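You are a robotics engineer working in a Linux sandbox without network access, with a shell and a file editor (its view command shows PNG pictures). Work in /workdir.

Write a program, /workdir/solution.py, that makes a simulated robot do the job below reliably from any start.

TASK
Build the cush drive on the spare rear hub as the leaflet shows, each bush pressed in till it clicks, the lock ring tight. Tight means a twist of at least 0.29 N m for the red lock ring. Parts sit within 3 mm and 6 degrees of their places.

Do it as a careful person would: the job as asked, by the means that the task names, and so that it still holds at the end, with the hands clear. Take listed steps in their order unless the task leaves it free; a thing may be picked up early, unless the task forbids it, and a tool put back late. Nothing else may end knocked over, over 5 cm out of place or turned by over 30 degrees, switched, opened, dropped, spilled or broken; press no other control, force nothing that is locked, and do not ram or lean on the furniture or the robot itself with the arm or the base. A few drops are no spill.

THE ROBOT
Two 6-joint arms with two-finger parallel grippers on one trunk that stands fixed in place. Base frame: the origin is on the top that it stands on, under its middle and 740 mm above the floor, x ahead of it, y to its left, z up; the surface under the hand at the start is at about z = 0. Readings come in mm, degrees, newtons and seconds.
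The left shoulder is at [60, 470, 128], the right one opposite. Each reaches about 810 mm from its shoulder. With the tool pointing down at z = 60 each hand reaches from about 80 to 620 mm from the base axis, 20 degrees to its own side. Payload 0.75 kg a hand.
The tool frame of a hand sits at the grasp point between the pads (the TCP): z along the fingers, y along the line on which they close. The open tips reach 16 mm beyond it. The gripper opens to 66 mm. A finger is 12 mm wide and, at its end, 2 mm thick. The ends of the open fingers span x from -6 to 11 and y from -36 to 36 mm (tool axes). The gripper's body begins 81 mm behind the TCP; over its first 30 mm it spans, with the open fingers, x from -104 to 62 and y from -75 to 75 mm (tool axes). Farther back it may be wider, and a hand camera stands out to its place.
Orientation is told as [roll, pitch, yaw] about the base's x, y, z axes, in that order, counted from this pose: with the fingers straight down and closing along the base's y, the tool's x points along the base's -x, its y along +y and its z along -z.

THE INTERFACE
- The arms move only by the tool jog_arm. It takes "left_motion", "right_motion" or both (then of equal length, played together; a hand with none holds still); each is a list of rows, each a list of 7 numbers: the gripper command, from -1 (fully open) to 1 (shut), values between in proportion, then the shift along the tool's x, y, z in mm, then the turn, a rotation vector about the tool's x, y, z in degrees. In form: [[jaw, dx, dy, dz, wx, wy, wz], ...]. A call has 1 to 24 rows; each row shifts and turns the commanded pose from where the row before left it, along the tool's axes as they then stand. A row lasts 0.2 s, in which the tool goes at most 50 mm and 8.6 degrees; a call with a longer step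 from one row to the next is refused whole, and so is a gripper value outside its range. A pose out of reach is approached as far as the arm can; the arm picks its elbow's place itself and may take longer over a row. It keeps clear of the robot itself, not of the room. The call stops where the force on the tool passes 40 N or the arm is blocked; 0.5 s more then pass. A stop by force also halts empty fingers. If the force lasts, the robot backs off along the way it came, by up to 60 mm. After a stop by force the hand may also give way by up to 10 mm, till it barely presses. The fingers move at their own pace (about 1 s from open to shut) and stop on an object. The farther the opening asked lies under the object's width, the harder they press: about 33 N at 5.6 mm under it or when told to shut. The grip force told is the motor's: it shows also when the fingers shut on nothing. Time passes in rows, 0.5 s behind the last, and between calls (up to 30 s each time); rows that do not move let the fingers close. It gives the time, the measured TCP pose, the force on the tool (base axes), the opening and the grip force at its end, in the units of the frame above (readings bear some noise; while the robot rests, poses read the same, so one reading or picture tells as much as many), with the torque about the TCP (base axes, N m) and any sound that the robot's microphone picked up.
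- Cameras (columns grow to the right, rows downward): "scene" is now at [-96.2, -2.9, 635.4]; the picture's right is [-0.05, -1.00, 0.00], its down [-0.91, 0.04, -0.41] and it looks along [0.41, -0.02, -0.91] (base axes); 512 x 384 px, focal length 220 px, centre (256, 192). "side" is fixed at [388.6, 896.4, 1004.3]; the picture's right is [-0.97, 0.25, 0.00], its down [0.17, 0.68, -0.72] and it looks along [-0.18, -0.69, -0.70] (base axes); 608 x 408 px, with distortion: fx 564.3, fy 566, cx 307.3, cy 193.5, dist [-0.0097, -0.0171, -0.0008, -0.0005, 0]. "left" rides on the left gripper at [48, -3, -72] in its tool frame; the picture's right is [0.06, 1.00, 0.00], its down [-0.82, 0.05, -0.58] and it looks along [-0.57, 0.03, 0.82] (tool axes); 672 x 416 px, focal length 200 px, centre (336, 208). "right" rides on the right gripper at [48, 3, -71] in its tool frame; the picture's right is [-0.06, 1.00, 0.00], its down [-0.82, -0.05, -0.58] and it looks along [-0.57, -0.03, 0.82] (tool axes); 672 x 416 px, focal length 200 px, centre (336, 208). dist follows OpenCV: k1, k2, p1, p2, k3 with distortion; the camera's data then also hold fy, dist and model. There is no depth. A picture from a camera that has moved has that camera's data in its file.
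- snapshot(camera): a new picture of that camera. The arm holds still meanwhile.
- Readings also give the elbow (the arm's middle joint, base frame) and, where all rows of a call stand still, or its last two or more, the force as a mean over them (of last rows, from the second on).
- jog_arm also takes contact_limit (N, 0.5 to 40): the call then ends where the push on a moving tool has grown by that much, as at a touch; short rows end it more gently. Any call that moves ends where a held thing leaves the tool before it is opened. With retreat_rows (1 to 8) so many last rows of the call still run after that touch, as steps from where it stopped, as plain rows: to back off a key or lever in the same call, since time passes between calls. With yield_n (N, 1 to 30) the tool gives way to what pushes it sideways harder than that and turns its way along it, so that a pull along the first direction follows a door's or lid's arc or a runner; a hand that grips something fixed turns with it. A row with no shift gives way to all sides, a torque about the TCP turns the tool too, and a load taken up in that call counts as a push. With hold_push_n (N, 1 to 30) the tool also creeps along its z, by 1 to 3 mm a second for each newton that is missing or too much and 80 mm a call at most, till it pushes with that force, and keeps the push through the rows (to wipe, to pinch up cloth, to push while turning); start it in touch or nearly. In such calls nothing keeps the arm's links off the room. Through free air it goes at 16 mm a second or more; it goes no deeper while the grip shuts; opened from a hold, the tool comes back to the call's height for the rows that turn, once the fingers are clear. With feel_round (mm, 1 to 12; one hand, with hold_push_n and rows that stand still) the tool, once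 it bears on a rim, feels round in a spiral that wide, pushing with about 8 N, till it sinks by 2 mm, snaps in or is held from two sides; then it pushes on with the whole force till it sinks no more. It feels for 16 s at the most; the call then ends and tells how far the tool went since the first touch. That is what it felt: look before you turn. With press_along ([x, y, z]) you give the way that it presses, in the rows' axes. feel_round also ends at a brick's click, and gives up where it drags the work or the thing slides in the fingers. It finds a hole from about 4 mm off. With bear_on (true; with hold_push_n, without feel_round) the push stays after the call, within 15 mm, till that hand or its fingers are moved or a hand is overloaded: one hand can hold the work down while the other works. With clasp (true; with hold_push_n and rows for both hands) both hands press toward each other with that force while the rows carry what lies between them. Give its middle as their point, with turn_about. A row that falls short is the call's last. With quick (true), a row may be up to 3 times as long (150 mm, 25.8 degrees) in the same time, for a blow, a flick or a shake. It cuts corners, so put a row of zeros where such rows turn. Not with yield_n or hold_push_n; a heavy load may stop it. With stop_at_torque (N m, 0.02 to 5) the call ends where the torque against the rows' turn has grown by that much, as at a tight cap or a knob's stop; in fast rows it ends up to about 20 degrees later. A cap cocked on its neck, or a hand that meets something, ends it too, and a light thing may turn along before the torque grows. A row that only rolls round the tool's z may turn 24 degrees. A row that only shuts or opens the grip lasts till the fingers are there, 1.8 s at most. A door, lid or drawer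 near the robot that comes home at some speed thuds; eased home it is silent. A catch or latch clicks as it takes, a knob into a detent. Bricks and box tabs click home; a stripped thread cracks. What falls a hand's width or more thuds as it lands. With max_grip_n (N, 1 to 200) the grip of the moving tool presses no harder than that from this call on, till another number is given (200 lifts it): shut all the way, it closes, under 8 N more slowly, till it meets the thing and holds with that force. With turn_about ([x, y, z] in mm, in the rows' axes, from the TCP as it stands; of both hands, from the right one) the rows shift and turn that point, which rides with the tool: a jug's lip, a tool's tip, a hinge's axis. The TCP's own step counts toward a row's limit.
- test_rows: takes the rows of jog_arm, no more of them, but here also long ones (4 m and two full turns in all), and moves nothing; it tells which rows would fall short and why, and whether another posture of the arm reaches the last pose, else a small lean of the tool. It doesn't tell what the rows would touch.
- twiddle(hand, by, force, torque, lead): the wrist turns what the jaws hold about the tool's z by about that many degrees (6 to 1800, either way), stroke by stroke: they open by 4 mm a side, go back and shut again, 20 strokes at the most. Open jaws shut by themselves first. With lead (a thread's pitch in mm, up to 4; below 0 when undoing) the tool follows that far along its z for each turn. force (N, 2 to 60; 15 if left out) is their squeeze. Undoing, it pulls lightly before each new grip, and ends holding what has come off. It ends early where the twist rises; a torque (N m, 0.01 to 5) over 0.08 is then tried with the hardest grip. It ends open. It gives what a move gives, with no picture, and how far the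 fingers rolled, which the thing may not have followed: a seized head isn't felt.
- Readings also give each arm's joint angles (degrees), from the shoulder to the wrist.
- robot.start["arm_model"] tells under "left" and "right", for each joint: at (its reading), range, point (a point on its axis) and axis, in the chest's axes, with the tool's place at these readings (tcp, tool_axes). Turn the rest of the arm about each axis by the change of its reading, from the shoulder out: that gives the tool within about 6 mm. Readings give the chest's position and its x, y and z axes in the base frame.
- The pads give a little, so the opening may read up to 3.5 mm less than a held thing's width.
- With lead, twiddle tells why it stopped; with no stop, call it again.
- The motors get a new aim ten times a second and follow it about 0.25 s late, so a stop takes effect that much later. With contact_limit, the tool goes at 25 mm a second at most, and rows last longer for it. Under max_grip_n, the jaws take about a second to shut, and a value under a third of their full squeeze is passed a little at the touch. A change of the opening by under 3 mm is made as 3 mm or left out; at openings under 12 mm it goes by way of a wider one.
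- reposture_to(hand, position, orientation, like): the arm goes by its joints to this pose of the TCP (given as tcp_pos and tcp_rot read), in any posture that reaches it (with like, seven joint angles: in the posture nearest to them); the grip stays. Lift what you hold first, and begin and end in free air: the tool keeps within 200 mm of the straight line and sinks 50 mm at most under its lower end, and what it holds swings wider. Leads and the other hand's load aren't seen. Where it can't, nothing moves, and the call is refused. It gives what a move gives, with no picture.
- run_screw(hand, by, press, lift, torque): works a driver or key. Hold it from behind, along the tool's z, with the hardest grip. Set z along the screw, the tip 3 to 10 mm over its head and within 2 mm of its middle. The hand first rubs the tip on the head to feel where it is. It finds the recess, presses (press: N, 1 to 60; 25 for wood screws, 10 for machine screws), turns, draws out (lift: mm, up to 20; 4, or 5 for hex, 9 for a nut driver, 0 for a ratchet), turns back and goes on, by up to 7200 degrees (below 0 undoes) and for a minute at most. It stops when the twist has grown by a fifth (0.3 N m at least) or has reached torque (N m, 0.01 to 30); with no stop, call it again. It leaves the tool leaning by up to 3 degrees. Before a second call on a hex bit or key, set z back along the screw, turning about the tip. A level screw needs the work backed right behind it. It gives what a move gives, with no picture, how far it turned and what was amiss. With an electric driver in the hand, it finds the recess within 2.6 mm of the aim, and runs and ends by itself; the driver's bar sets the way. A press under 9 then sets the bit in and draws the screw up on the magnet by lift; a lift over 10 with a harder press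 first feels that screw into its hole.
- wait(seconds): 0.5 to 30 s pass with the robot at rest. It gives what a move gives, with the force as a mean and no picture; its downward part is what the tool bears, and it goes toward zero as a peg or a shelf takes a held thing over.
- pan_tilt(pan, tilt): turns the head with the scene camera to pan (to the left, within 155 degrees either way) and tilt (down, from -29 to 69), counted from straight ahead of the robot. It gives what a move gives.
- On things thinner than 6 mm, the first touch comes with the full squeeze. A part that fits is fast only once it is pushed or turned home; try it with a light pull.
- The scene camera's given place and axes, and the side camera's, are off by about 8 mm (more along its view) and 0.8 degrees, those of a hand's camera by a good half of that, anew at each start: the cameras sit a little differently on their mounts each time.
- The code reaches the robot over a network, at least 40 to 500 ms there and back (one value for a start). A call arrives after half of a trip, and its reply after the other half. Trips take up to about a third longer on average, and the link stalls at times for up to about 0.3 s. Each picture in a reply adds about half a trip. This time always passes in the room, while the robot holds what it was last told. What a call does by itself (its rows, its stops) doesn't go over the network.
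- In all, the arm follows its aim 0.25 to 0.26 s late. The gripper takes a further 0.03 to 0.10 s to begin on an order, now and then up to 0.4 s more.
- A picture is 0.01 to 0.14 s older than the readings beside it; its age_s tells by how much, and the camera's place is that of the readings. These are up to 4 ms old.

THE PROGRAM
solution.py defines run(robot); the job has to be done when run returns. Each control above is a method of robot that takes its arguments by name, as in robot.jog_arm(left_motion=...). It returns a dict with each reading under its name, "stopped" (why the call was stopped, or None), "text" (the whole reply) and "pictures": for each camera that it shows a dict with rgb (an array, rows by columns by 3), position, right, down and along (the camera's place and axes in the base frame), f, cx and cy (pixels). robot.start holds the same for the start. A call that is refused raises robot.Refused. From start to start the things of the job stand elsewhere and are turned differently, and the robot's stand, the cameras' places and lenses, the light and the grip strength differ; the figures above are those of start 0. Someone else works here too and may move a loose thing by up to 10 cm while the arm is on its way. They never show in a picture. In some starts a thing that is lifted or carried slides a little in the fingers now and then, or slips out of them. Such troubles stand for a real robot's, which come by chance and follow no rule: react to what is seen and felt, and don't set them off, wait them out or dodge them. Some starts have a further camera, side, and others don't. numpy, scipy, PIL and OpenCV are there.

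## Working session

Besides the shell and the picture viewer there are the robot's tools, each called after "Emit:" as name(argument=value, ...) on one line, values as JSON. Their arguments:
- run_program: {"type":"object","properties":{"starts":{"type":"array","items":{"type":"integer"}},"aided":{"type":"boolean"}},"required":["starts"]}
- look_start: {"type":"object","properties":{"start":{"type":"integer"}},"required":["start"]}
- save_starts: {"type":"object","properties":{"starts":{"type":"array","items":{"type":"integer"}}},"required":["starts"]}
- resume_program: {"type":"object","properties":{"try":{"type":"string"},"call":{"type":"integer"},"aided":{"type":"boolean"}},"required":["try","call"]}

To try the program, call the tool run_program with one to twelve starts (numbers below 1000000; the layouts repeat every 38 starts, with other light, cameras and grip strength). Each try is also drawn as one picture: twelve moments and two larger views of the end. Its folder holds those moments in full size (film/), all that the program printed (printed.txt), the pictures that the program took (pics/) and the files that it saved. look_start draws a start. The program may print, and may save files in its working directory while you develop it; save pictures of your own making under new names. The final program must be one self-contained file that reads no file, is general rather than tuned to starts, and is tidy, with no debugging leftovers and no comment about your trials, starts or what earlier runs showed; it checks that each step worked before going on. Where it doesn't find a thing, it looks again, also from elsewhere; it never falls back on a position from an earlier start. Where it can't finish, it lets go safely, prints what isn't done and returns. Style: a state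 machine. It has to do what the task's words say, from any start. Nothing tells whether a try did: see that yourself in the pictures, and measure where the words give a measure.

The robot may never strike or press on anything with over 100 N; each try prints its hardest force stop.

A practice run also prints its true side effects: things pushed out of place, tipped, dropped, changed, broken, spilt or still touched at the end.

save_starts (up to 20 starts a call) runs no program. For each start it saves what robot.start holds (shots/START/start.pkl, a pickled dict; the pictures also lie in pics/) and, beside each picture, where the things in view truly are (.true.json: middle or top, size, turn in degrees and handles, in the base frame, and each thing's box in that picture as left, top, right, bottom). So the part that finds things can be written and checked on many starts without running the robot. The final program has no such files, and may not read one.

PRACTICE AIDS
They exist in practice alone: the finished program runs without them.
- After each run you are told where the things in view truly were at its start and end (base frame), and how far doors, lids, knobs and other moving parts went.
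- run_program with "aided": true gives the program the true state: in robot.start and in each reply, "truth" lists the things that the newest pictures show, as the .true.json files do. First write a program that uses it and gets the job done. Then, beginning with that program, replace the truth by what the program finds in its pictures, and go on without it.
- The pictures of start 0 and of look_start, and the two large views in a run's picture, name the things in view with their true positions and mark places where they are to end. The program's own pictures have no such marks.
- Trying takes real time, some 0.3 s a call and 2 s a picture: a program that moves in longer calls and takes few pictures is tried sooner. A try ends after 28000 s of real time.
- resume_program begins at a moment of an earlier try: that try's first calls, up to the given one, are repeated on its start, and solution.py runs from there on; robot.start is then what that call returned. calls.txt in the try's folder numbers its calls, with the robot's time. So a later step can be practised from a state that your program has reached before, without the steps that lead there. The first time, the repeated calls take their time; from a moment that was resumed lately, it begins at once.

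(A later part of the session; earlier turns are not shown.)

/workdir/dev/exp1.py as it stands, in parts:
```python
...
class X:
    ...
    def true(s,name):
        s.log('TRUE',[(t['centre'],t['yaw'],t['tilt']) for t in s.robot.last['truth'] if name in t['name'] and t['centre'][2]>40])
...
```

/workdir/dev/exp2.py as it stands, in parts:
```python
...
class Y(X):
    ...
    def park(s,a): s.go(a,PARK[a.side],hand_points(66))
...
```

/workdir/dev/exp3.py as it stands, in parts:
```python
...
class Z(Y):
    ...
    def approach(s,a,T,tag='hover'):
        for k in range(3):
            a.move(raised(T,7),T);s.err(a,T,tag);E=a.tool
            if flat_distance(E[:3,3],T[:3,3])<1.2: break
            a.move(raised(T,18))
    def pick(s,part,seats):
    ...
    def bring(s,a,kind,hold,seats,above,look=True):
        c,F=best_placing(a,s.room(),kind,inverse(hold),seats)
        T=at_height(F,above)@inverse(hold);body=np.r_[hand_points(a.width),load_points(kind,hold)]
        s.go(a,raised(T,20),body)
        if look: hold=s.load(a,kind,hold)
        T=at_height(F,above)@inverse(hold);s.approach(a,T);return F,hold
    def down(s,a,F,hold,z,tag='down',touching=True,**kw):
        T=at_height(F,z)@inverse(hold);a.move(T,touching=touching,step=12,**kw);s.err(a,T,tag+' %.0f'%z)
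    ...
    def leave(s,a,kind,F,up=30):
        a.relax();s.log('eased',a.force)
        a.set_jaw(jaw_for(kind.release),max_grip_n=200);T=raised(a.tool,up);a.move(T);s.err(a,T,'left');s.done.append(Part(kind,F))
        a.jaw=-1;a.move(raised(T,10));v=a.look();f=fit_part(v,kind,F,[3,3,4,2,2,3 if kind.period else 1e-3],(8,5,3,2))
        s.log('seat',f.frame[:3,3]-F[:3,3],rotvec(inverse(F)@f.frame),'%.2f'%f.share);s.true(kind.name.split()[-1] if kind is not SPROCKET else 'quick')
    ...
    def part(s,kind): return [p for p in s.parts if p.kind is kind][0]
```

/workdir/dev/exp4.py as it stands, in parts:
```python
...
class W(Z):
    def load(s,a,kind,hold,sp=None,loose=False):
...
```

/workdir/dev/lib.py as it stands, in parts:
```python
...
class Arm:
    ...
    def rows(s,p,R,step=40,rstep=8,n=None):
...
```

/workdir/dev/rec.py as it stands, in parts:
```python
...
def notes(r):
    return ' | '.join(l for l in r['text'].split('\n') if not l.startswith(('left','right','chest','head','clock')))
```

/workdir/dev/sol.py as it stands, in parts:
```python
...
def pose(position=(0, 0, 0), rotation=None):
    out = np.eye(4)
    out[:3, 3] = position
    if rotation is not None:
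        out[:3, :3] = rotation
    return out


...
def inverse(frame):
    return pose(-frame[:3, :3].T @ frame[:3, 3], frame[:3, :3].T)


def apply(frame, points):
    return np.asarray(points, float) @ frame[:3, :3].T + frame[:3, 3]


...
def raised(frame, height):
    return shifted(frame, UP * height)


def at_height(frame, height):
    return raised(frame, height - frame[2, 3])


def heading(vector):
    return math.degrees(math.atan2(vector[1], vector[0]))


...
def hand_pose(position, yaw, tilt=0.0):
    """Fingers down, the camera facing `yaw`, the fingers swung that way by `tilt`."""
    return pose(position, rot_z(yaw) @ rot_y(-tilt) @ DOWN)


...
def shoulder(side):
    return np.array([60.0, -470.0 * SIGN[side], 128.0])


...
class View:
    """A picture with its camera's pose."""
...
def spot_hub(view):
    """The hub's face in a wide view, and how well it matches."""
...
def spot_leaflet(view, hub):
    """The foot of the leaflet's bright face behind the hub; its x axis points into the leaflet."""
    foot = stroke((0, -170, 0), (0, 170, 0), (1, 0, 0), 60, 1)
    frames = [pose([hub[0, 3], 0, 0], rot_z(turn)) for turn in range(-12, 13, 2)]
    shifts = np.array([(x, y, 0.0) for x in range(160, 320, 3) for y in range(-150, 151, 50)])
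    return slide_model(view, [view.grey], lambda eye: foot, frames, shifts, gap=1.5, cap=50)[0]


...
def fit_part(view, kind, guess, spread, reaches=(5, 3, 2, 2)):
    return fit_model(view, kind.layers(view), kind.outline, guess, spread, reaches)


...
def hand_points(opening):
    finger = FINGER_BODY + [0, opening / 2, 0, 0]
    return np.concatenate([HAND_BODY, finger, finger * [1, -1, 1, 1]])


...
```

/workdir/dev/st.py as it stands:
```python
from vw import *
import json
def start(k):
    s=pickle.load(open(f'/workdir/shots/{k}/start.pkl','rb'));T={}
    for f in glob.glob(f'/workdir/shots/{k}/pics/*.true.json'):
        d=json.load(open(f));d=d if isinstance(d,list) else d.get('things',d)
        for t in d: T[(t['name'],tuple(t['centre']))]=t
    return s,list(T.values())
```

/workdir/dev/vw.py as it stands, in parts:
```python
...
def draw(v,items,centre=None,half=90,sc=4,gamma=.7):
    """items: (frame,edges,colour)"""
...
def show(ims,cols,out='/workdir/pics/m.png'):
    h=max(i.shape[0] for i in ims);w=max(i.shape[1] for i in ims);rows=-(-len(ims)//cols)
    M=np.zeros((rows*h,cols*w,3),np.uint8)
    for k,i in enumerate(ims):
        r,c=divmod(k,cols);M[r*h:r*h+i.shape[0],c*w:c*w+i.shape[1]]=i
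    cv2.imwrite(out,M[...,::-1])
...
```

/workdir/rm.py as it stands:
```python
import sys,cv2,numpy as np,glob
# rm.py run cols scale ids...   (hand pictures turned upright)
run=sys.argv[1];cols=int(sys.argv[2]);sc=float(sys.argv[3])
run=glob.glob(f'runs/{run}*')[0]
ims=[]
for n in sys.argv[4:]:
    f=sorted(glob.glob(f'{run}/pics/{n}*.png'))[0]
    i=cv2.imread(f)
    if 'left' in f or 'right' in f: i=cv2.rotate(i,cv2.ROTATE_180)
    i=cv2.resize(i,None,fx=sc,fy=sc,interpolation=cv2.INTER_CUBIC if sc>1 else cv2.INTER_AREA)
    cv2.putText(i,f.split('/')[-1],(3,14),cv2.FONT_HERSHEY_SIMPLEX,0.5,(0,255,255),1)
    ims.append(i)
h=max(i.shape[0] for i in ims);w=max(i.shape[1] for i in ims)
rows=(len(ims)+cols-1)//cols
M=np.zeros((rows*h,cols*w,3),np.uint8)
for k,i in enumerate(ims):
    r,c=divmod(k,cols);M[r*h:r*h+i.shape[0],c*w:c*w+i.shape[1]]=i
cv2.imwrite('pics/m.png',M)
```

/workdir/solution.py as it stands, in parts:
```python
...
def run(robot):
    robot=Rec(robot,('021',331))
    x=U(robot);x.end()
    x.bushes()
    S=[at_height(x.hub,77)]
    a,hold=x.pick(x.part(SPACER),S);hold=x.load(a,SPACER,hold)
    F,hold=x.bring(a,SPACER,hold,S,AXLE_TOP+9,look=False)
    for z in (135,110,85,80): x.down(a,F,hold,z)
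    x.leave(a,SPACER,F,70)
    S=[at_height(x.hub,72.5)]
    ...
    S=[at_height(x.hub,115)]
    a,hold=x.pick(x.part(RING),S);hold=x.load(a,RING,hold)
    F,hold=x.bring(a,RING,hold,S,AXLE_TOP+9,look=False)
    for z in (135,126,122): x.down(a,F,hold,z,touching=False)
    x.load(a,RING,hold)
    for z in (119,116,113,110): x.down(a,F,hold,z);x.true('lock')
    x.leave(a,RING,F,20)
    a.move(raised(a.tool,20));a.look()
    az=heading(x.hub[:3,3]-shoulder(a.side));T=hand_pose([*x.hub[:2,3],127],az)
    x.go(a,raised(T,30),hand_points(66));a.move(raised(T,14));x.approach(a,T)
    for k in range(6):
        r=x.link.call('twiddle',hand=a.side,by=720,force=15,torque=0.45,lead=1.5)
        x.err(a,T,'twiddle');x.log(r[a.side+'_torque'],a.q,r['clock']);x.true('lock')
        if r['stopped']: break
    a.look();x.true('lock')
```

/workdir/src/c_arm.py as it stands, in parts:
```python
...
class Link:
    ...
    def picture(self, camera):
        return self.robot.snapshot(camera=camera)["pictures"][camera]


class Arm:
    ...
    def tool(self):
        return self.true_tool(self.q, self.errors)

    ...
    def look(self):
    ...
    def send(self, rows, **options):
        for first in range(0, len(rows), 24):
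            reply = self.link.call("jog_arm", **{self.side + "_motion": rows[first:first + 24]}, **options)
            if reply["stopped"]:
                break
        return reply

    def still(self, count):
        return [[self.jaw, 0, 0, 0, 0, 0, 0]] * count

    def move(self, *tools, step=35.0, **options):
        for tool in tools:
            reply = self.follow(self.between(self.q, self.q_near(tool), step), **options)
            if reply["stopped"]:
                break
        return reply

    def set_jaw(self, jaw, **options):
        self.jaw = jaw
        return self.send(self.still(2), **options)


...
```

```bash
cd /workdir/dev; python3 - <<'P'
from vw import *
C=[c for c in load('022') if c[0]!='cal']
for n in (337,338,339): print(C[n][2]['text'][-900:] if n>337 else C[n][2]['right_joint angles'],'\n',[k for k in C[n][2] if not k.startswith(('left','right'))],C[n][2]['clock'])
P
tail -5 ../runs/022_start24/calls.txt | cut -c1-400
```

```text
[65.5, 32.5, 0.0, 62.4, 0.6, 87.7, -0.1] 
 ['stopped', 'text', 'clock', 'chest position', 'chest axes', 'head pan, tilt', 'truth', 'pictures'] 498.2
clock: 557.9
left_tcp_pos: [278.7, 424.7, 251.0]
left_tcp_rot: [3.1, -0.6, 3.6]
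left_ft_force: [0.0, 0.0, -1.3]
left_mean force: [0.0, 0.53, -0.7]
left_torque: [-0.1, -0.12, 0.01]
left_gripper_width: 66.0
left_gripper_force: 0.0
left_joint angles: [14.5, -25.4, 0.0, 110.5, -3.1, 95.3, 17.8]
left_elbow: [-12.2, 489.0, 425.1]
right_tcp_pos: [266.2, -13.8, 119.9]
right_tcp_rot: [-1.6, -1.5, -110.3]
right_ft_force: [0.6, 2.8, 3.0]
right_mean force: [1.21, 3.55, 3.16]
right_torque: [0.02, 0.05, -0.04]
right_gripper_width: 66.0
right_gripper_force: 0.1
right_joint angles: [65.1, 31.6, 0.0, 64.7, 1.4, 85.3, 175.2]
right_elbow: [148.1, -280.8, 352.0]
chest position: [-0.0, 0.1, 128.0]
chest axes: [[1.0, 0.0, 0.0], [0.0, 1.0, 0.0], [0.0, 0.0, 1.0]]
head pan, tilt: [3.7, 65.1]
fingers rolled: 153.0
strokes: 5 
 ['stopped', 'text', 'clock', 'chest position', 'chest axes', 'head pan, tilt', 'fingers rolled', 'strokes', 'truth', 'pictures'] 557.9
clock: 609.8
left_tcp_pos: [278.7, 424.7, 251.0]
left_tcp_rot: [3.1, -0.6, 3.6]
left_ft_force: [0.2, 1.1, -1.1]
left_torque: [-0.13, -0.1, -0.02]
left_gripper_width: 66.0
left_gripper_force: 0.0
left_joint angles: [14.5, -25.4, 0.0, 110.4, -3.1, 95.3, 17.8]
left_elbow: [-12.2, 489.0, 425.1]
right_tcp_pos: [265.9, -13.6, 125.0]
right_tcp_rot: [-2.6, -1.7, -110.4]
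right_ft_force: [1.4, 6.5, 7.0]
right_torque: [-0.2, -0.08, 0.03]
right_gripper_width: 57.1
right_gripper_force: 13.0
right_joint angles: [64.8, 31.7, 0.0, 63.6, 2.4, 86.6, 174.9]
right_elbow: [148.9, -282.1, 351.9]
chest position: [-0.0, 0.1, 128.0]
chest axes: [[1.0, 0.0, 0.0001], [0.0, 1.0, 0.0], [-0.0001, 0.0, 1.0]]
head pan, tilt: [3.7, 65.1]
fingers rolled: 13.0
strokes: 3
stopped: the arm has no room for the strokes 
 ['stopped', 'text', 'clock', 'chest position', 'chest axes', 'head pan, tilt', 'fingers rolled', 'strokes', 'truth', 'pictures'] 609.8
336 497.0 s jog_arm
337 498.2 s jog_arm
338 557.9 s twiddle
339 609.8 s twiddle
340 610.1 s snapshot
```

```bash
cd /workdir; python3 - <<'P'
s=open('solution.py').read()
s=s[:s.index('    az=heading(x.hub')]
s+='''    az=heading(x.hub[:3,3]-shoulder(a.side));T=hand_pose([*x.hub[:2,3],127],az+140)
    x.go(a,raised(T,30),hand_points(66));a.move(raised(T,14));x.approach(a,T);x.log(a.q)
    def roll(step,n,**kw):
        return a.send([[a.jaw,0,0,0,0,0,step]]*n,**kw)
    def note(tag): 
        r=x.link.reply;t=[t for t in r['truth'] if 'lock' in t['name']][0];x.log(tag,a.tool[:3,3]-T[:3,3],'q6 %.1f'%a.q[5],a.force,r[a.side+'_torque'],a.width,'ring',t['centre'][2],t['yaw'],t['tilt'],notes(r)[:150])
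    for k in range(6):
        a.set_jaw(1,max_grip_n=10);note('shut');q0=a.q[5]
        r=roll(12,23,stop_at_torque=0.2);note('turn')
        if r['stopped']: break
        a.set_jaw(-1);roll(-23,12);note('back')
    a.look()
'''
open('solution.py','w').write(s)
P
```

```text
(no output)
```

Emit:
resume_program(try="021_start24", call=331, aided=true)

```text
start 24: the program ran to its end; ended at 548 s after 21 calls; force stops 0; side effects: cd ring is still touched; picture: runs/023_start24/film.png
truly, at the start (base frame, mm): blue inner spacer middle [323.0, 353.0, 6.0], turned 27.0 degrees; five-pin drive flange middle [379.0, 153.0, 24.0], turned 116.0 degrees; quick-change sprocket middle [354.0, -251.0, 23.0], turned -90.0 degrees; black axle collar middle [440.0, -24.0, 10.0], turned 146.0 degrees; orange cush bush middle [158.0, 11.0, 14.0], turned 116.0 degrees; orange cush bush middle [230.0, 144.0, 14.0], turned 137.0 degrees; orange cush bush middle [66.0, 111.0, 14.0], turned 143.0 degrees; orange cush bush middle [94.0, 51.0, 14.0], turned -37.0 degrees; orange cush bush middle [110.0, 164.0, 14.0], turned 68.0 degrees; red lock ring middle [94.0, -73.0, 7.0], turned -46.0 degrees; awning hub grease tin middle [477.0, -506.0, 34.0], turned -94.0 degrees; steel drip pan middle [422.0, -497.0, 10.0], turned -94.0 degrees; awning contact spray can middle [597.0, -509.0, 107.0], turned -94.0 degrees; black sprocket rest middle [354.0, -251.0, 10.0], turned -100.0 degrees; cush drive leaflet middle [613.0, 71.0, 133.0], turned -93.0 degrees; steel drip pan middle [489.0, 461.0, 10.0], turned -94.0 degrees
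truly, at the end (base frame, mm): five-pin drive flange middle [257.0, -7.0, 97.0], turned 122.0 degrees; quick-change sprocket middle [261.0, -5.0, 101.0], turned 121.0 degrees; black axle collar middle [440.0, -24.0, 10.0], turned 146.0 degrees; orange cush bush middle [222.0, -29.0, 76.0], turned -117.0 degrees; red lock ring middle [261.0, -5.0, 111.0], turned 8.0 degrees; black sprocket rest middle [354.0, -250.0, 10.0], turned -100.0 degrees; steel drip pan middle [489.0, 461.0, 10.0], turned -94.0 degrees; cush drive leaflet middle [613.0, 71.0, 133.0], turned -93.0 degrees; awning chain lube can middle [663.0, 449.0, 107.0], turned -94.0 degrees
```

```bash
cd /workdir; cat runs/023_start24/log.txt | sed 's/  */ /g' | awk -F'[][]' '$2>331' | cut -c1-270
```

```text
[337] hover [ 0.57 0.78 -0.73] [-0.12 -0.04 -0.04] [ 5.4 11.6 2.1] w66.0 
[337] [ 65.55 32.5 62.16 0.57 87.73 -140.01]
[338] shut [-0.03 0.79 -0.08] q6 -139.9 [0.4 0.3 0.6] [0.33, -0.11, 0.0] 55.4 ring 116.0 12.0 0 
[339] turn [-0.44 -0.01 -0.79] q6 135.4 [3.6 5.3 0.1] [-0.14, -0.07, 0.06] 55.4 ring 115.0 97.0 0 
[341] back [-1.03 -0.61 -0.82] q6 -139.6 [ 1.4 3. -1.9] [0.03, 0.02, -0.01] 65.7 ring 115.0 97.0 0 
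[342] shut [-1.23 -0.71 -0.72] q6 -139.8 [-0.6 -1.2 -0.7] [0.17, -0.12, -0.01] 55.8 ring 115.0 97.0 0 
[343] turn [-0.23 -0.41 -1.11] q6 135.2 [ 2.6 4.6 -1.2] [-0.04, -0.02, 0.02] 55.4 ring 114.0 -175.0 0 
[345] back [-0.62 -1.11 -2.82] q6 -139.1 [ 2.6 5.9 -2.5] [0.08, -0.05, 0.0] 65.7 ring 114.0 -176.0 0 
[346] shut [-1.14 -0.7 -2.62] q6 -139.8 [ 4.7 12.1 0.8] [-0.27, 0.07, 0.02] 56.4 ring 114.0 -175.0 0 
[347] turn [-0.53 -0.21 -1.6 ] q6 135.5 [4.4 8.3 0.4] [-0.25, 0.17, 0.05] 55.4 ring 113.0 -85.0 1 
[349] back [-0.62 -1.12 -0.72] q6 -139.3 [ 3.1 4.7 -0.7] [-0.21, 0.0, -0.02] 65.7 ring 113.0 -85.0 0 
[350] shut [-1.43 -0.71 -0.52] q6 -139.7 [-2.1 -5. -1.6] [0.16, -0.14, 0.0] 56.4 ring 113.0 -85.0 0 
[351] turn [-0.42 -0.61 -0.4 ] q6 134.3 [-1.5 -5. -0.2] [0.17, -0.08, -0.03] 55.8 ring 111.0 8.0 0 stopped in row 23 (right hand): the torque grew by the amount asked; the commanded pose is now the measured one
```

```bash
cd /workdir; python3 - <<'P'
s=open('solution.py').read()
s=s.replace("('021',331)","('023',352)")
s+='''    a.set_jaw(-1);roll(-20,8);a.set_jaw(1,max_grip_n=200);note('shut')
    for k in range(30):
        r=a.send([[a.jaw,0,0,0,0,0,3]]+a.still(2));note('step')
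        if abs(r[a.side+'_torque'][2])>1.6 or 'crack' in r['text']: break
    a.set_jaw(-1);note('open')
'''
open('solution.py','w').write(s)
P
```

```text
(no output)
```

Emit:
resume_program(try="023_start24", call=352, aided=true)

```text
start 24: the program ran to its end; ended at 603 s after 34 calls; force stops 0; side effects: none; picture: runs/024_start24/film.png
truly, at the start (base frame, mm): blue inner spacer middle [323.0, 353.0, 6.0], turned 27.0 degrees; five-pin drive flange middle [379.0, 153.0, 24.0], turned 116.0 degrees; quick-change sprocket middle [354.0, -251.0, 23.0], turned -90.0 degrees; black axle collar middle [440.0, -24.0, 10.0], turned 146.0 degrees; orange cush bush middle [158.0, 11.0, 14.0], turned 116.0 degrees; orange cush bush middle [230.0, 144.0, 14.0], turned 137.0 degrees; orange cush bush middle [66.0, 111.0, 14.0], turned 143.0 degrees; orange cush bush middle [94.0, 51.0, 14.0], turned -37.0 degrees; orange cush bush middle [110.0, 164.0, 14.0], turned 68.0 degrees; red lock ring middle [94.0, -73.0, 7.0], turned -46.0 degrees; awning hub grease tin middle [477.0, -506.0, 34.0], turned -94.0 degrees; steel drip pan middle [422.0, -497.0, 10.0], turned -94.0 degrees; awning contact spray can middle [597.0, -509.0, 107.0], turned -94.0 degrees; black sprocket rest middle [354.0, -251.0, 10.0], turned -100.0 degrees; cush drive leaflet middle [613.0, 71.0, 133.0], turned -93.0 degrees; steel drip pan middle [489.0, 461.0, 10.0], turned -94.0 degrees
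truly, at the end (base frame, mm): five-pin drive flange middle [258.0, -6.0, 97.0], turned 122.0 degrees; quick-change sprocket middle [261.0, -4.0, 101.0], turned 121.0 degrees; black axle collar middle [440.0, -24.0, 10.0], turned 146.0 degrees; orange cush bush middle [222.0, -29.0, 76.0], turned -117.0 degrees; red lock ring middle [261.0, -4.0, 111.0], turned 1.0 degrees; black sprocket rest middle [354.0, -250.0, 10.0], turned -100.0 degrees; steel drip pan middle [489.0, 461.0, 10.0], turned -94.0 degrees; cush drive leaflet middle [613.0, 71.0, 133.0], turned -93.0 degrees; awning chain lube can middle [663.0, 449.0, 107.0], turned -94.0 degrees
```

```bash
cd /workdir; cat runs/024_start24/log.txt | sed 's/  */ /g' | awk -F'[][]' '$2>352' | cut -c1-170
```

```text
[355] shut [-0.42 -0.92 -0.4 ] q6 -25.7 [1.6 5.1 2.9] [-0.21, -0.05, -0.03] 56.1 ring 111.0 8.0 0 
[356] step [-0.42 -1.31 -0.41] q6 -23.2 [-0.2 -1.1 2.2] [0.12, 0.15, 0.12] 55.8 ring 111.0 8.0 0 
[357] step [-0.42 -1.11 -0.51] q6 -20.6 [1.9 5.7 2.5] [-0.18, 0.02, 0.17] 55.4 ring 111.0 8.0 0 
[358] step [-0.43 -1.1 -0.49] q6 -18.1 [ 2. 1. -0.5] [-0.01, 0.09, 0.31] 55.1 ring 111.0 7.0 0 
[359] step [-0.33 -0.51 -0.29] q6 -15.8 [3.3 5.7 3.7] [-0.23, 0.04, 0.5] 55.1 ring 111.0 6.0 0 
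[360] step [-0.33 -1. -0.3 ] q6 -13.0 [-2. -5.8 -0.4] [0.17, -0.11, 0.56] 55.1 ring 111.0 5.0 0 
[361] step [-0.32 -0.91 -0.3 ] q6 -10.8 [1.3 0.1 1. ] [-0.1, 0.0, 0.68] 55.1 ring 111.0 4.0 0 
[362] step [-0.62 -1.91 -0.33] q6 -7.5 [ -4. -10.8 0.4] [0.08, -0.17, 0.74] 55.4 ring 111.0 3.0 0 
[363] step [-0.72 -1.9 -0.32] q6 -4.7 [-0.7 -5.1 0.6] [0.11, 0.01, 0.8] 55.8 ring 111.0 3.0 0 
[364] step [-1.01 -2.91 -0.38] q6 -1.8 [-1.6 -8.4 0. ] [0.05, -0.13, 0.76] 55.8 ring 111.0 3.0 0 
[365] step [-1.41 -2.91 -0.48] q6 1.5 [ 1.2 -0.1 7.3] [-0.12, 0.07, 0.68] 56.1 ring 111.0 3.0 0 
[366] step [-2.6 -3.63 -0.53] q6 5.1 [-4.2 -7.4 2.7] [0.05, 0.04, 0.56] 55.4 ring 112.0 3.0 0 
[367] step [-3.6 -4.33 -0.37] q6 7.7 [ -3.7 -11.3 4.1] [0.15, 0.09, 0.64] 54.8 ring 112.0 3.0 0 
[368] step [-4.11 -4.33 -0.57] q6 10.7 [-1.6 -3.7 9.4] [-0.33, 0.22, 0.7] 55.1 ring 112.0 3.0 0 
[369] step [-4.21 -4.33 -0.77] q6 12.9 [-3.6 -8. 8.7] [0.0, 0.05, 0.86] 55.1 ring 112.0 2.0 0 
[370] step [-3.72 -3.23 -0.83] q6 18.5 [-1.6 -2.9 2.6] [-0.34, 0.15, 0.15] 55.1 ring 112.0 1.0 0 
[371] step [-3.23 -2.62 -0.79] q6 21.1 [-3.2 -5.9 1. ] [-0.16, 0.18, 0.35] 55.1 ring 112.0 1.0 0 
[372] step [-2.73 -2.22 -0.87] q6 23.2 [-0.3 -2.1 1.4] [-0.22, 0.13, 0.57] 55.1 ring 112.0 1.0 0 
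[373] step [-2.72 -2.22 -0.87] q6 25.6 [-3.1 -8.3 0. ] [0.07, 0.04, 0.74] 55.4 ring 111.0 1.0 0 
[374] step [-3.13 -2.32 -0.78] q6 28.5 [-4.7 -9.6 -0.2] [0.17, -0.01, 0.75] 55.4 ring 111.0 1.0 0 
[375] step [-5.13 -2.93 -0.75] q6 33.8 [ -9.9 -16.7 -0.3] [0.09, -0.04, 0.14] 54.5 ring 112.0 1.0 0 
[376] step [-6.04 -2.83 -0.75] q6 35.9 [ -8.6 -13.3 1. ] [0.05, -0.03, 0.41] 54.5 ring 112.0 1.0 0 
[377] step [-6.85 -2.93 -0.66] q6 38.6 [-7.3 -9. 1.6] [0.06, -0.06, 0.49] 53.8 ring 112.0 1.0 0 
[378] step [-7.95 -2.94 -0.69] q6 40.9 [ -8. -11.3 1.9] [0.1, 0.02, 0.58] 53.5 ring 112.0 1.0 0 
[379] step [-8.56 -2.94 -0.8 ] q6 43.4 [-8.1 -9.5 3.4] [0.09, 0.08, 0.68] 53.5 ring 112.0 1.0 0 
[380] step [-9.57 -2.84 -0.7 ] q6 46.2 [ -8.6 -14.2 3.9] [0.15, 0.11, 0.83] 53.5 ring 112.0 1.0 0 
[381] step [-10.78 -2.84 -0.52] q6 49.6 [-10.9 -15.8 2.2] [0.16, 0.03, 0.68] 53.5 ring 112.0 1.0 0 
[382] step [-14.01 -1.86 -0.65] q6 55.4 [-14.9 -16.7 1. ] [0.13, 0.09, 0.01] 50.2 ring 111.0 1.0 0 
[383] step [-15.13 -1.26 -0.65] q6 57.8 [-16.1 -20.4 2.3] [0.11, 0.0, 0.15] 48.8 ring 111.0 1.0 0 
[384] step [-16.45 -0.75 -0.54] q6 60.5 [-14.3 -14.9 2.6] [0.04, -0.02, 0.18] 47.9 ring 111.0 1.0 0 
[385] step [-17.36 -0.46 -0.65] q6 62.7 [-14.2 -14.5 4.7] [-0.11, 0.03, 0.36] 47.5 ring 111.0 1.0 0 
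[386] open [-2.51 -2.23 0.02] q6 64.3 [-3.5 -7. -2.9] [-0.17, 0.13, 0.01] 66.0 ring 111.0 1.0 0 
```

```bash
cd /workdir; python3 - <<'P'
s=open('solution.py').read()
s=s[:s.index("    a.set_jaw(-1);roll(-20,8)")]
s+='''    a.set_jaw(-1);roll(-20,7);a.set_jaw(1,max_grip_n=200);note('shut')
    for k in range(12):
        r=a.send([[a.jaw,0,0,0,0,0,2.5]]+a.still(2));note('step')
        if r[a.side+'_torque'][2]>.5: break
    a.set_jaw(-1);note('open');a.aim=a.q;a.move(raised(a.tool,35));x.done[-1].frame=at_height(x.hub,104)
    v=a.look();f=fit_part(v,RING,at_height(x.hub,106),[2,2,4,1,1,1e-3],(8,5,3,2));x.log('ring',f.frame[:3,3]-x.hub[:3,3]*[1,1,0],f.share)
    S=[at_height(x.hub,119.5)]
    a,hold=x.pick(x.part(COLLAR),S);hold=x.load(a,COLLAR,hold)
    F,hold=x.bring(a,COLLAR,hold,S,AXLE_TOP+9,look=False);x.load(a,COLLAR,hold)
    for z in (140,130,124,120,116): x.down(a,F,hold,z);x.true('collar')
    x.leave(a,COLLAR,F,20)
    x.park(a);x.link.picture('scene')
'''
open('solution.py','w').write(s)
P
```

```text
(no output)
```

Emit:
resume_program(try="023_start24", call=352, aided=true)

```text
start 24: the program ran to its end; ended at 626 s after 50 calls; force stops 0; side effects: none; picture: runs/025_start24/film.png
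truly, at the start (base frame, mm): blue inner spacer middle [323.0, 353.0, 6.0], turned 27.0 degrees; five-pin drive flange middle [379.0, 153.0, 24.0], turned 116.0 degrees; quick-change sprocket middle [354.0, -251.0, 23.0], turned -90.0 degrees; black axle collar middle [440.0, -24.0, 10.0], turned 146.0 degrees; orange cush bush middle [158.0, 11.0, 14.0], turned 116.0 degrees; orange cush bush middle [230.0, 144.0, 14.0], turned 137.0 degrees; orange cush bush middle [66.0, 111.0, 14.0], turned 143.0 degrees; orange cush bush middle [94.0, 51.0, 14.0], turned -37.0 degrees; orange cush bush middle [110.0, 164.0, 14.0], turned 68.0 degrees; red lock ring middle [94.0, -73.0, 7.0], turned -46.0 degrees; awning hub grease tin middle [477.0, -506.0, 34.0], turned -94.0 degrees; steel drip pan middle [422.0, -497.0, 10.0], turned -94.0 degrees; awning contact spray can middle [597.0, -509.0, 107.0], turned -94.0 degrees; black sprocket rest middle [354.0, -251.0, 10.0], turned -100.0 degrees; cush drive leaflet middle [613.0, 71.0, 133.0], turned -93.0 degrees; steel drip pan middle [489.0, 461.0, 10.0], turned -94.0 degrees
truly, at the end (base frame, mm): five-pin drive flange middle [257.0, -7.0, 97.0], turned 121.0 degrees; quick-change sprocket middle [261.0, -4.0, 101.0], turned 121.0 degrees; black axle collar middle [261.0, -5.0, 130.0], turned 91.0 degrees; orange cush bush middle [307.0, -8.0, 76.0], turned 108.0 degrees; orange cush bush middle [222.0, -29.0, 76.0], turned -117.0 degrees; red lock ring middle [261.0, -4.0, 111.0], turned 5.0 degrees; steel drip pan middle [422.0, -497.0, 10.0], turned -94.0 degrees; black sprocket rest middle [354.0, -250.0, 10.0], turned -100.0 degrees; awning hub grease tin middle [477.0, -506.0, 34.0], turned -94.0 degrees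; steel drip pan middle [489.0, 461.0, 10.0], turned -94.0 degrees; awning contact spray can middle [597.0, -509.0, 107.0], turned -94.0 degrees; awning chain lube can middle [663.0, 449.0, 107.0], turned -94.0 degrees
```

```bash
cd /workdir; R=$(ls runs | tail -1); echo $R; cat runs/$R/log.txt | sed 's/  */ /g' | awk -F'[][]' '$2>352' | cut -c1-170; python3 rm.py ${R:0:3} 3 0.75 $(ls runs/$R/pics | grep png | tail -6 | cut -c1-3)
```

```text
025_start24
[355] shut [-0.32 -0.62 -0.31] q6 -5.7 [-2.3 -5.3 0.4] [0.19, -0.15, 0.01] 56.8 ring 111.0 8.0 0 
[356] step [-0.43 -0.51 -0.39] q6 -4.7 [1.3 1. 4.9] [0.01, 0.27, 0.42] 56.8 ring 111.0 7.0 0 
[357] step [-0.43 -0.51 -0.29] q6 -2.8 [-1. -3.1 0.5] [0.02, 0.02, 0.49] 56.8 ring 111.0 6.0 0 
[358] step [-0.63 -0.91 -0.3 ] q6 -0.6 [-2.4 -5.5 -0.6] [0.22, -0.05, 0.57] 56.8 ring 111.0 5.0 0 
[359] open [-1.04 -0.11 -0.29] q6 1.6 [2.6 6. 3. ] [-0.18, 0.03, 0.03] 66.0 ring 111.0 5.0 0 
[361] ring [ -0.55 -0.65 103.55] 0.5975609756097561
[365] found black collar right [445.48 -22.67 -0.32] 146.0 0.74
[373] pre [-0.29 0.67 -4.81] [-0.29 0.35 -0.08] [2.2 0.1 1.4] w43.9 
[374] again [-0.19 0.86 -1.44] 0.96 tilt 26.0
[376] at [ 0.48 -0.29 -0.52] [ 0.06 0.22 -0.17] [2.1 1.4 2.8] w43.9 
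[377] grip [ 0.89 -0.71 -1.8 ] [ 0.11 0.14 -0.41] [7.4 6.4 6.6] w24.4 
[378] lift [ 0.96 -1.23 1.04] [ 0.31 -0.16 -0.63] [-3.1 -1.8 -3.8] w24.4 
[379] load [ 5.89 -0.14 26.59] moved [-1.33 -0.14 0.73] [-0.08 1.84 0.04] share 1.00 41 w 24.4
[384] hover [-1.09 1.35 1.4 ] [ 0.09 -0.07 0.34] [0.2 1.8 3.2] w24.4 
[387] hover [-0.37 0.66 -0.52] [0.02 0.05 0.18] [0.8 2. 4. ] w24.4 
[388] load [ 5.85 -0.15 26.77] moved [-0.04 -0.01 0.18] [-0.03 -0.19 0.02] share 0.95 39 w 24.4
[389] down 140 [-0.34 0.23 -0.84] [-0.03 0.18 -0.14] [1.4 1.7 4.8] w24.4 
[389] TRUE [([260.0, -6.0, 151.0], 91.0, 2)]
[390] down 130 [ 0.68 0.9 -0.84] [-0.05 0.1 -0.35] [0.9 2.7 4.4] w24.4 
[390] TRUE [([261.0, -5.0, 141.0], 91.0, 3)]
[391] down 124 [0.36 1.09 1.19] [ 0.31 -0.05 0.15] [3.3 6.2 3.7] w24.4 
[391] TRUE [([261.0, -5.0, 137.0], 91.0, 3)]
[392] down 120 [0.69 1.01 1.33] [ 0.61 -0.13 -0.32] [2.9 6. 4.3] w24.4 
[392] TRUE [([261.0, -5.0, 133.0], 91.0, 3)]
[393] down 116 [0.58 1.13 4.34] [ 0.51 -0.4 0.14] [3.7 9.1 7.4] w24.4 
[393] TRUE [([261.0, -5.0, 132.0], 92.0, 3)]
[394] eased [0.4 2.1 0.5]
[396] left [-0.67 -2.68 -3.1 ] [-0.21 -0.01 -0.18] [-0.7 -1.3 -4.5] w38.3 
[398] seat [ 0.39 1.72 -1.96] [ 0.37 0.17 -0. ] 1.00
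[398] TRUE [([261.0, -5.0, 130.0], 91.0, 0)]
```

View /workdir/pics/m.png

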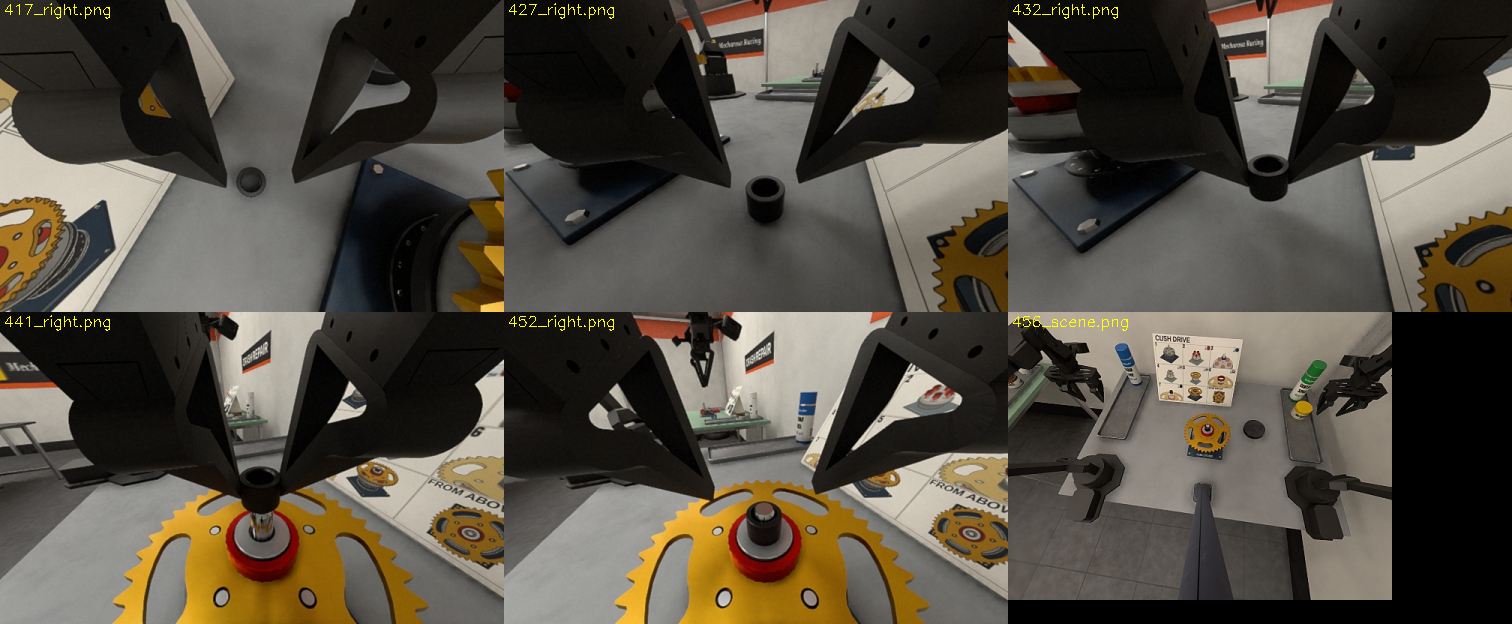

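```bash
cd /workdir/dev; cat > t29.py <<'P'
from st import *
np.set_printoptions(suppress=True,precision=0,linewidth=200)
ims=[];rows=[]
for k in range(28):
    s,T=start(k);v=View(s['pictures']['scene']);v.side='scene'
    hub=np.mean([t['centre'] for t in T if 'hub' in t['name'] and 'grease' not in t['name']] or [[np.nan]*3],0)
    H,_=spot_hub(v);L=spot_leaflet(v,H)
    for t in T:
        if any(w in t['name'] for w in ('can','tin','pan')): rows.append((t['name'].split()[-1],*(np.array(t['centre'])[:2]),*apply(inverse(pose(H[:3,3],L[:3,:3])),t['centre'])[:2],*t['size']))
    for w in ('flange','collar'):
        t=[t for t in T if w in t['name']]
        if t and k<24: ims.append(draw(v,[],np.array(t[0]['centre']),half=26,sc=3,gamma=1))
show(ims,12)
for name in ('can','tin','pan'):
    for sg in (1,-1):
        A=np.array([r[1:] for r in rows if r[0]==name and r[2]*sg>0])
        if len(A): print(name,sg,len(A),A.min(0),A.max(0))
P
export OMP_NUM_THREADS=1; python3 t29.py
```

```text
can 1 9 [587. 413. 318. 452.  66.  66. 205.] [695. 568. 411. 505.  66.  66. 205.]
can -1 11 [ 595. -509.  295. -531.   66.   66.  205.] [ 667. -410.  413. -451.   66.   66.  205.]
tin -1 13 [ 475. -510.  175. -517.   82.   82.   60.] [ 583. -404.  294. -467.   82.   82.   60.]
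pan 1 15 [413. 420. 143. 457. 150. 480.  20.] [530. 549. 236. 490. 150. 480.  20.]
pan -1 13 [ 420. -503.  121. -505.  150.  480.   20.] [ 528. -405.  239. -467.  150.  480.   20.]
```

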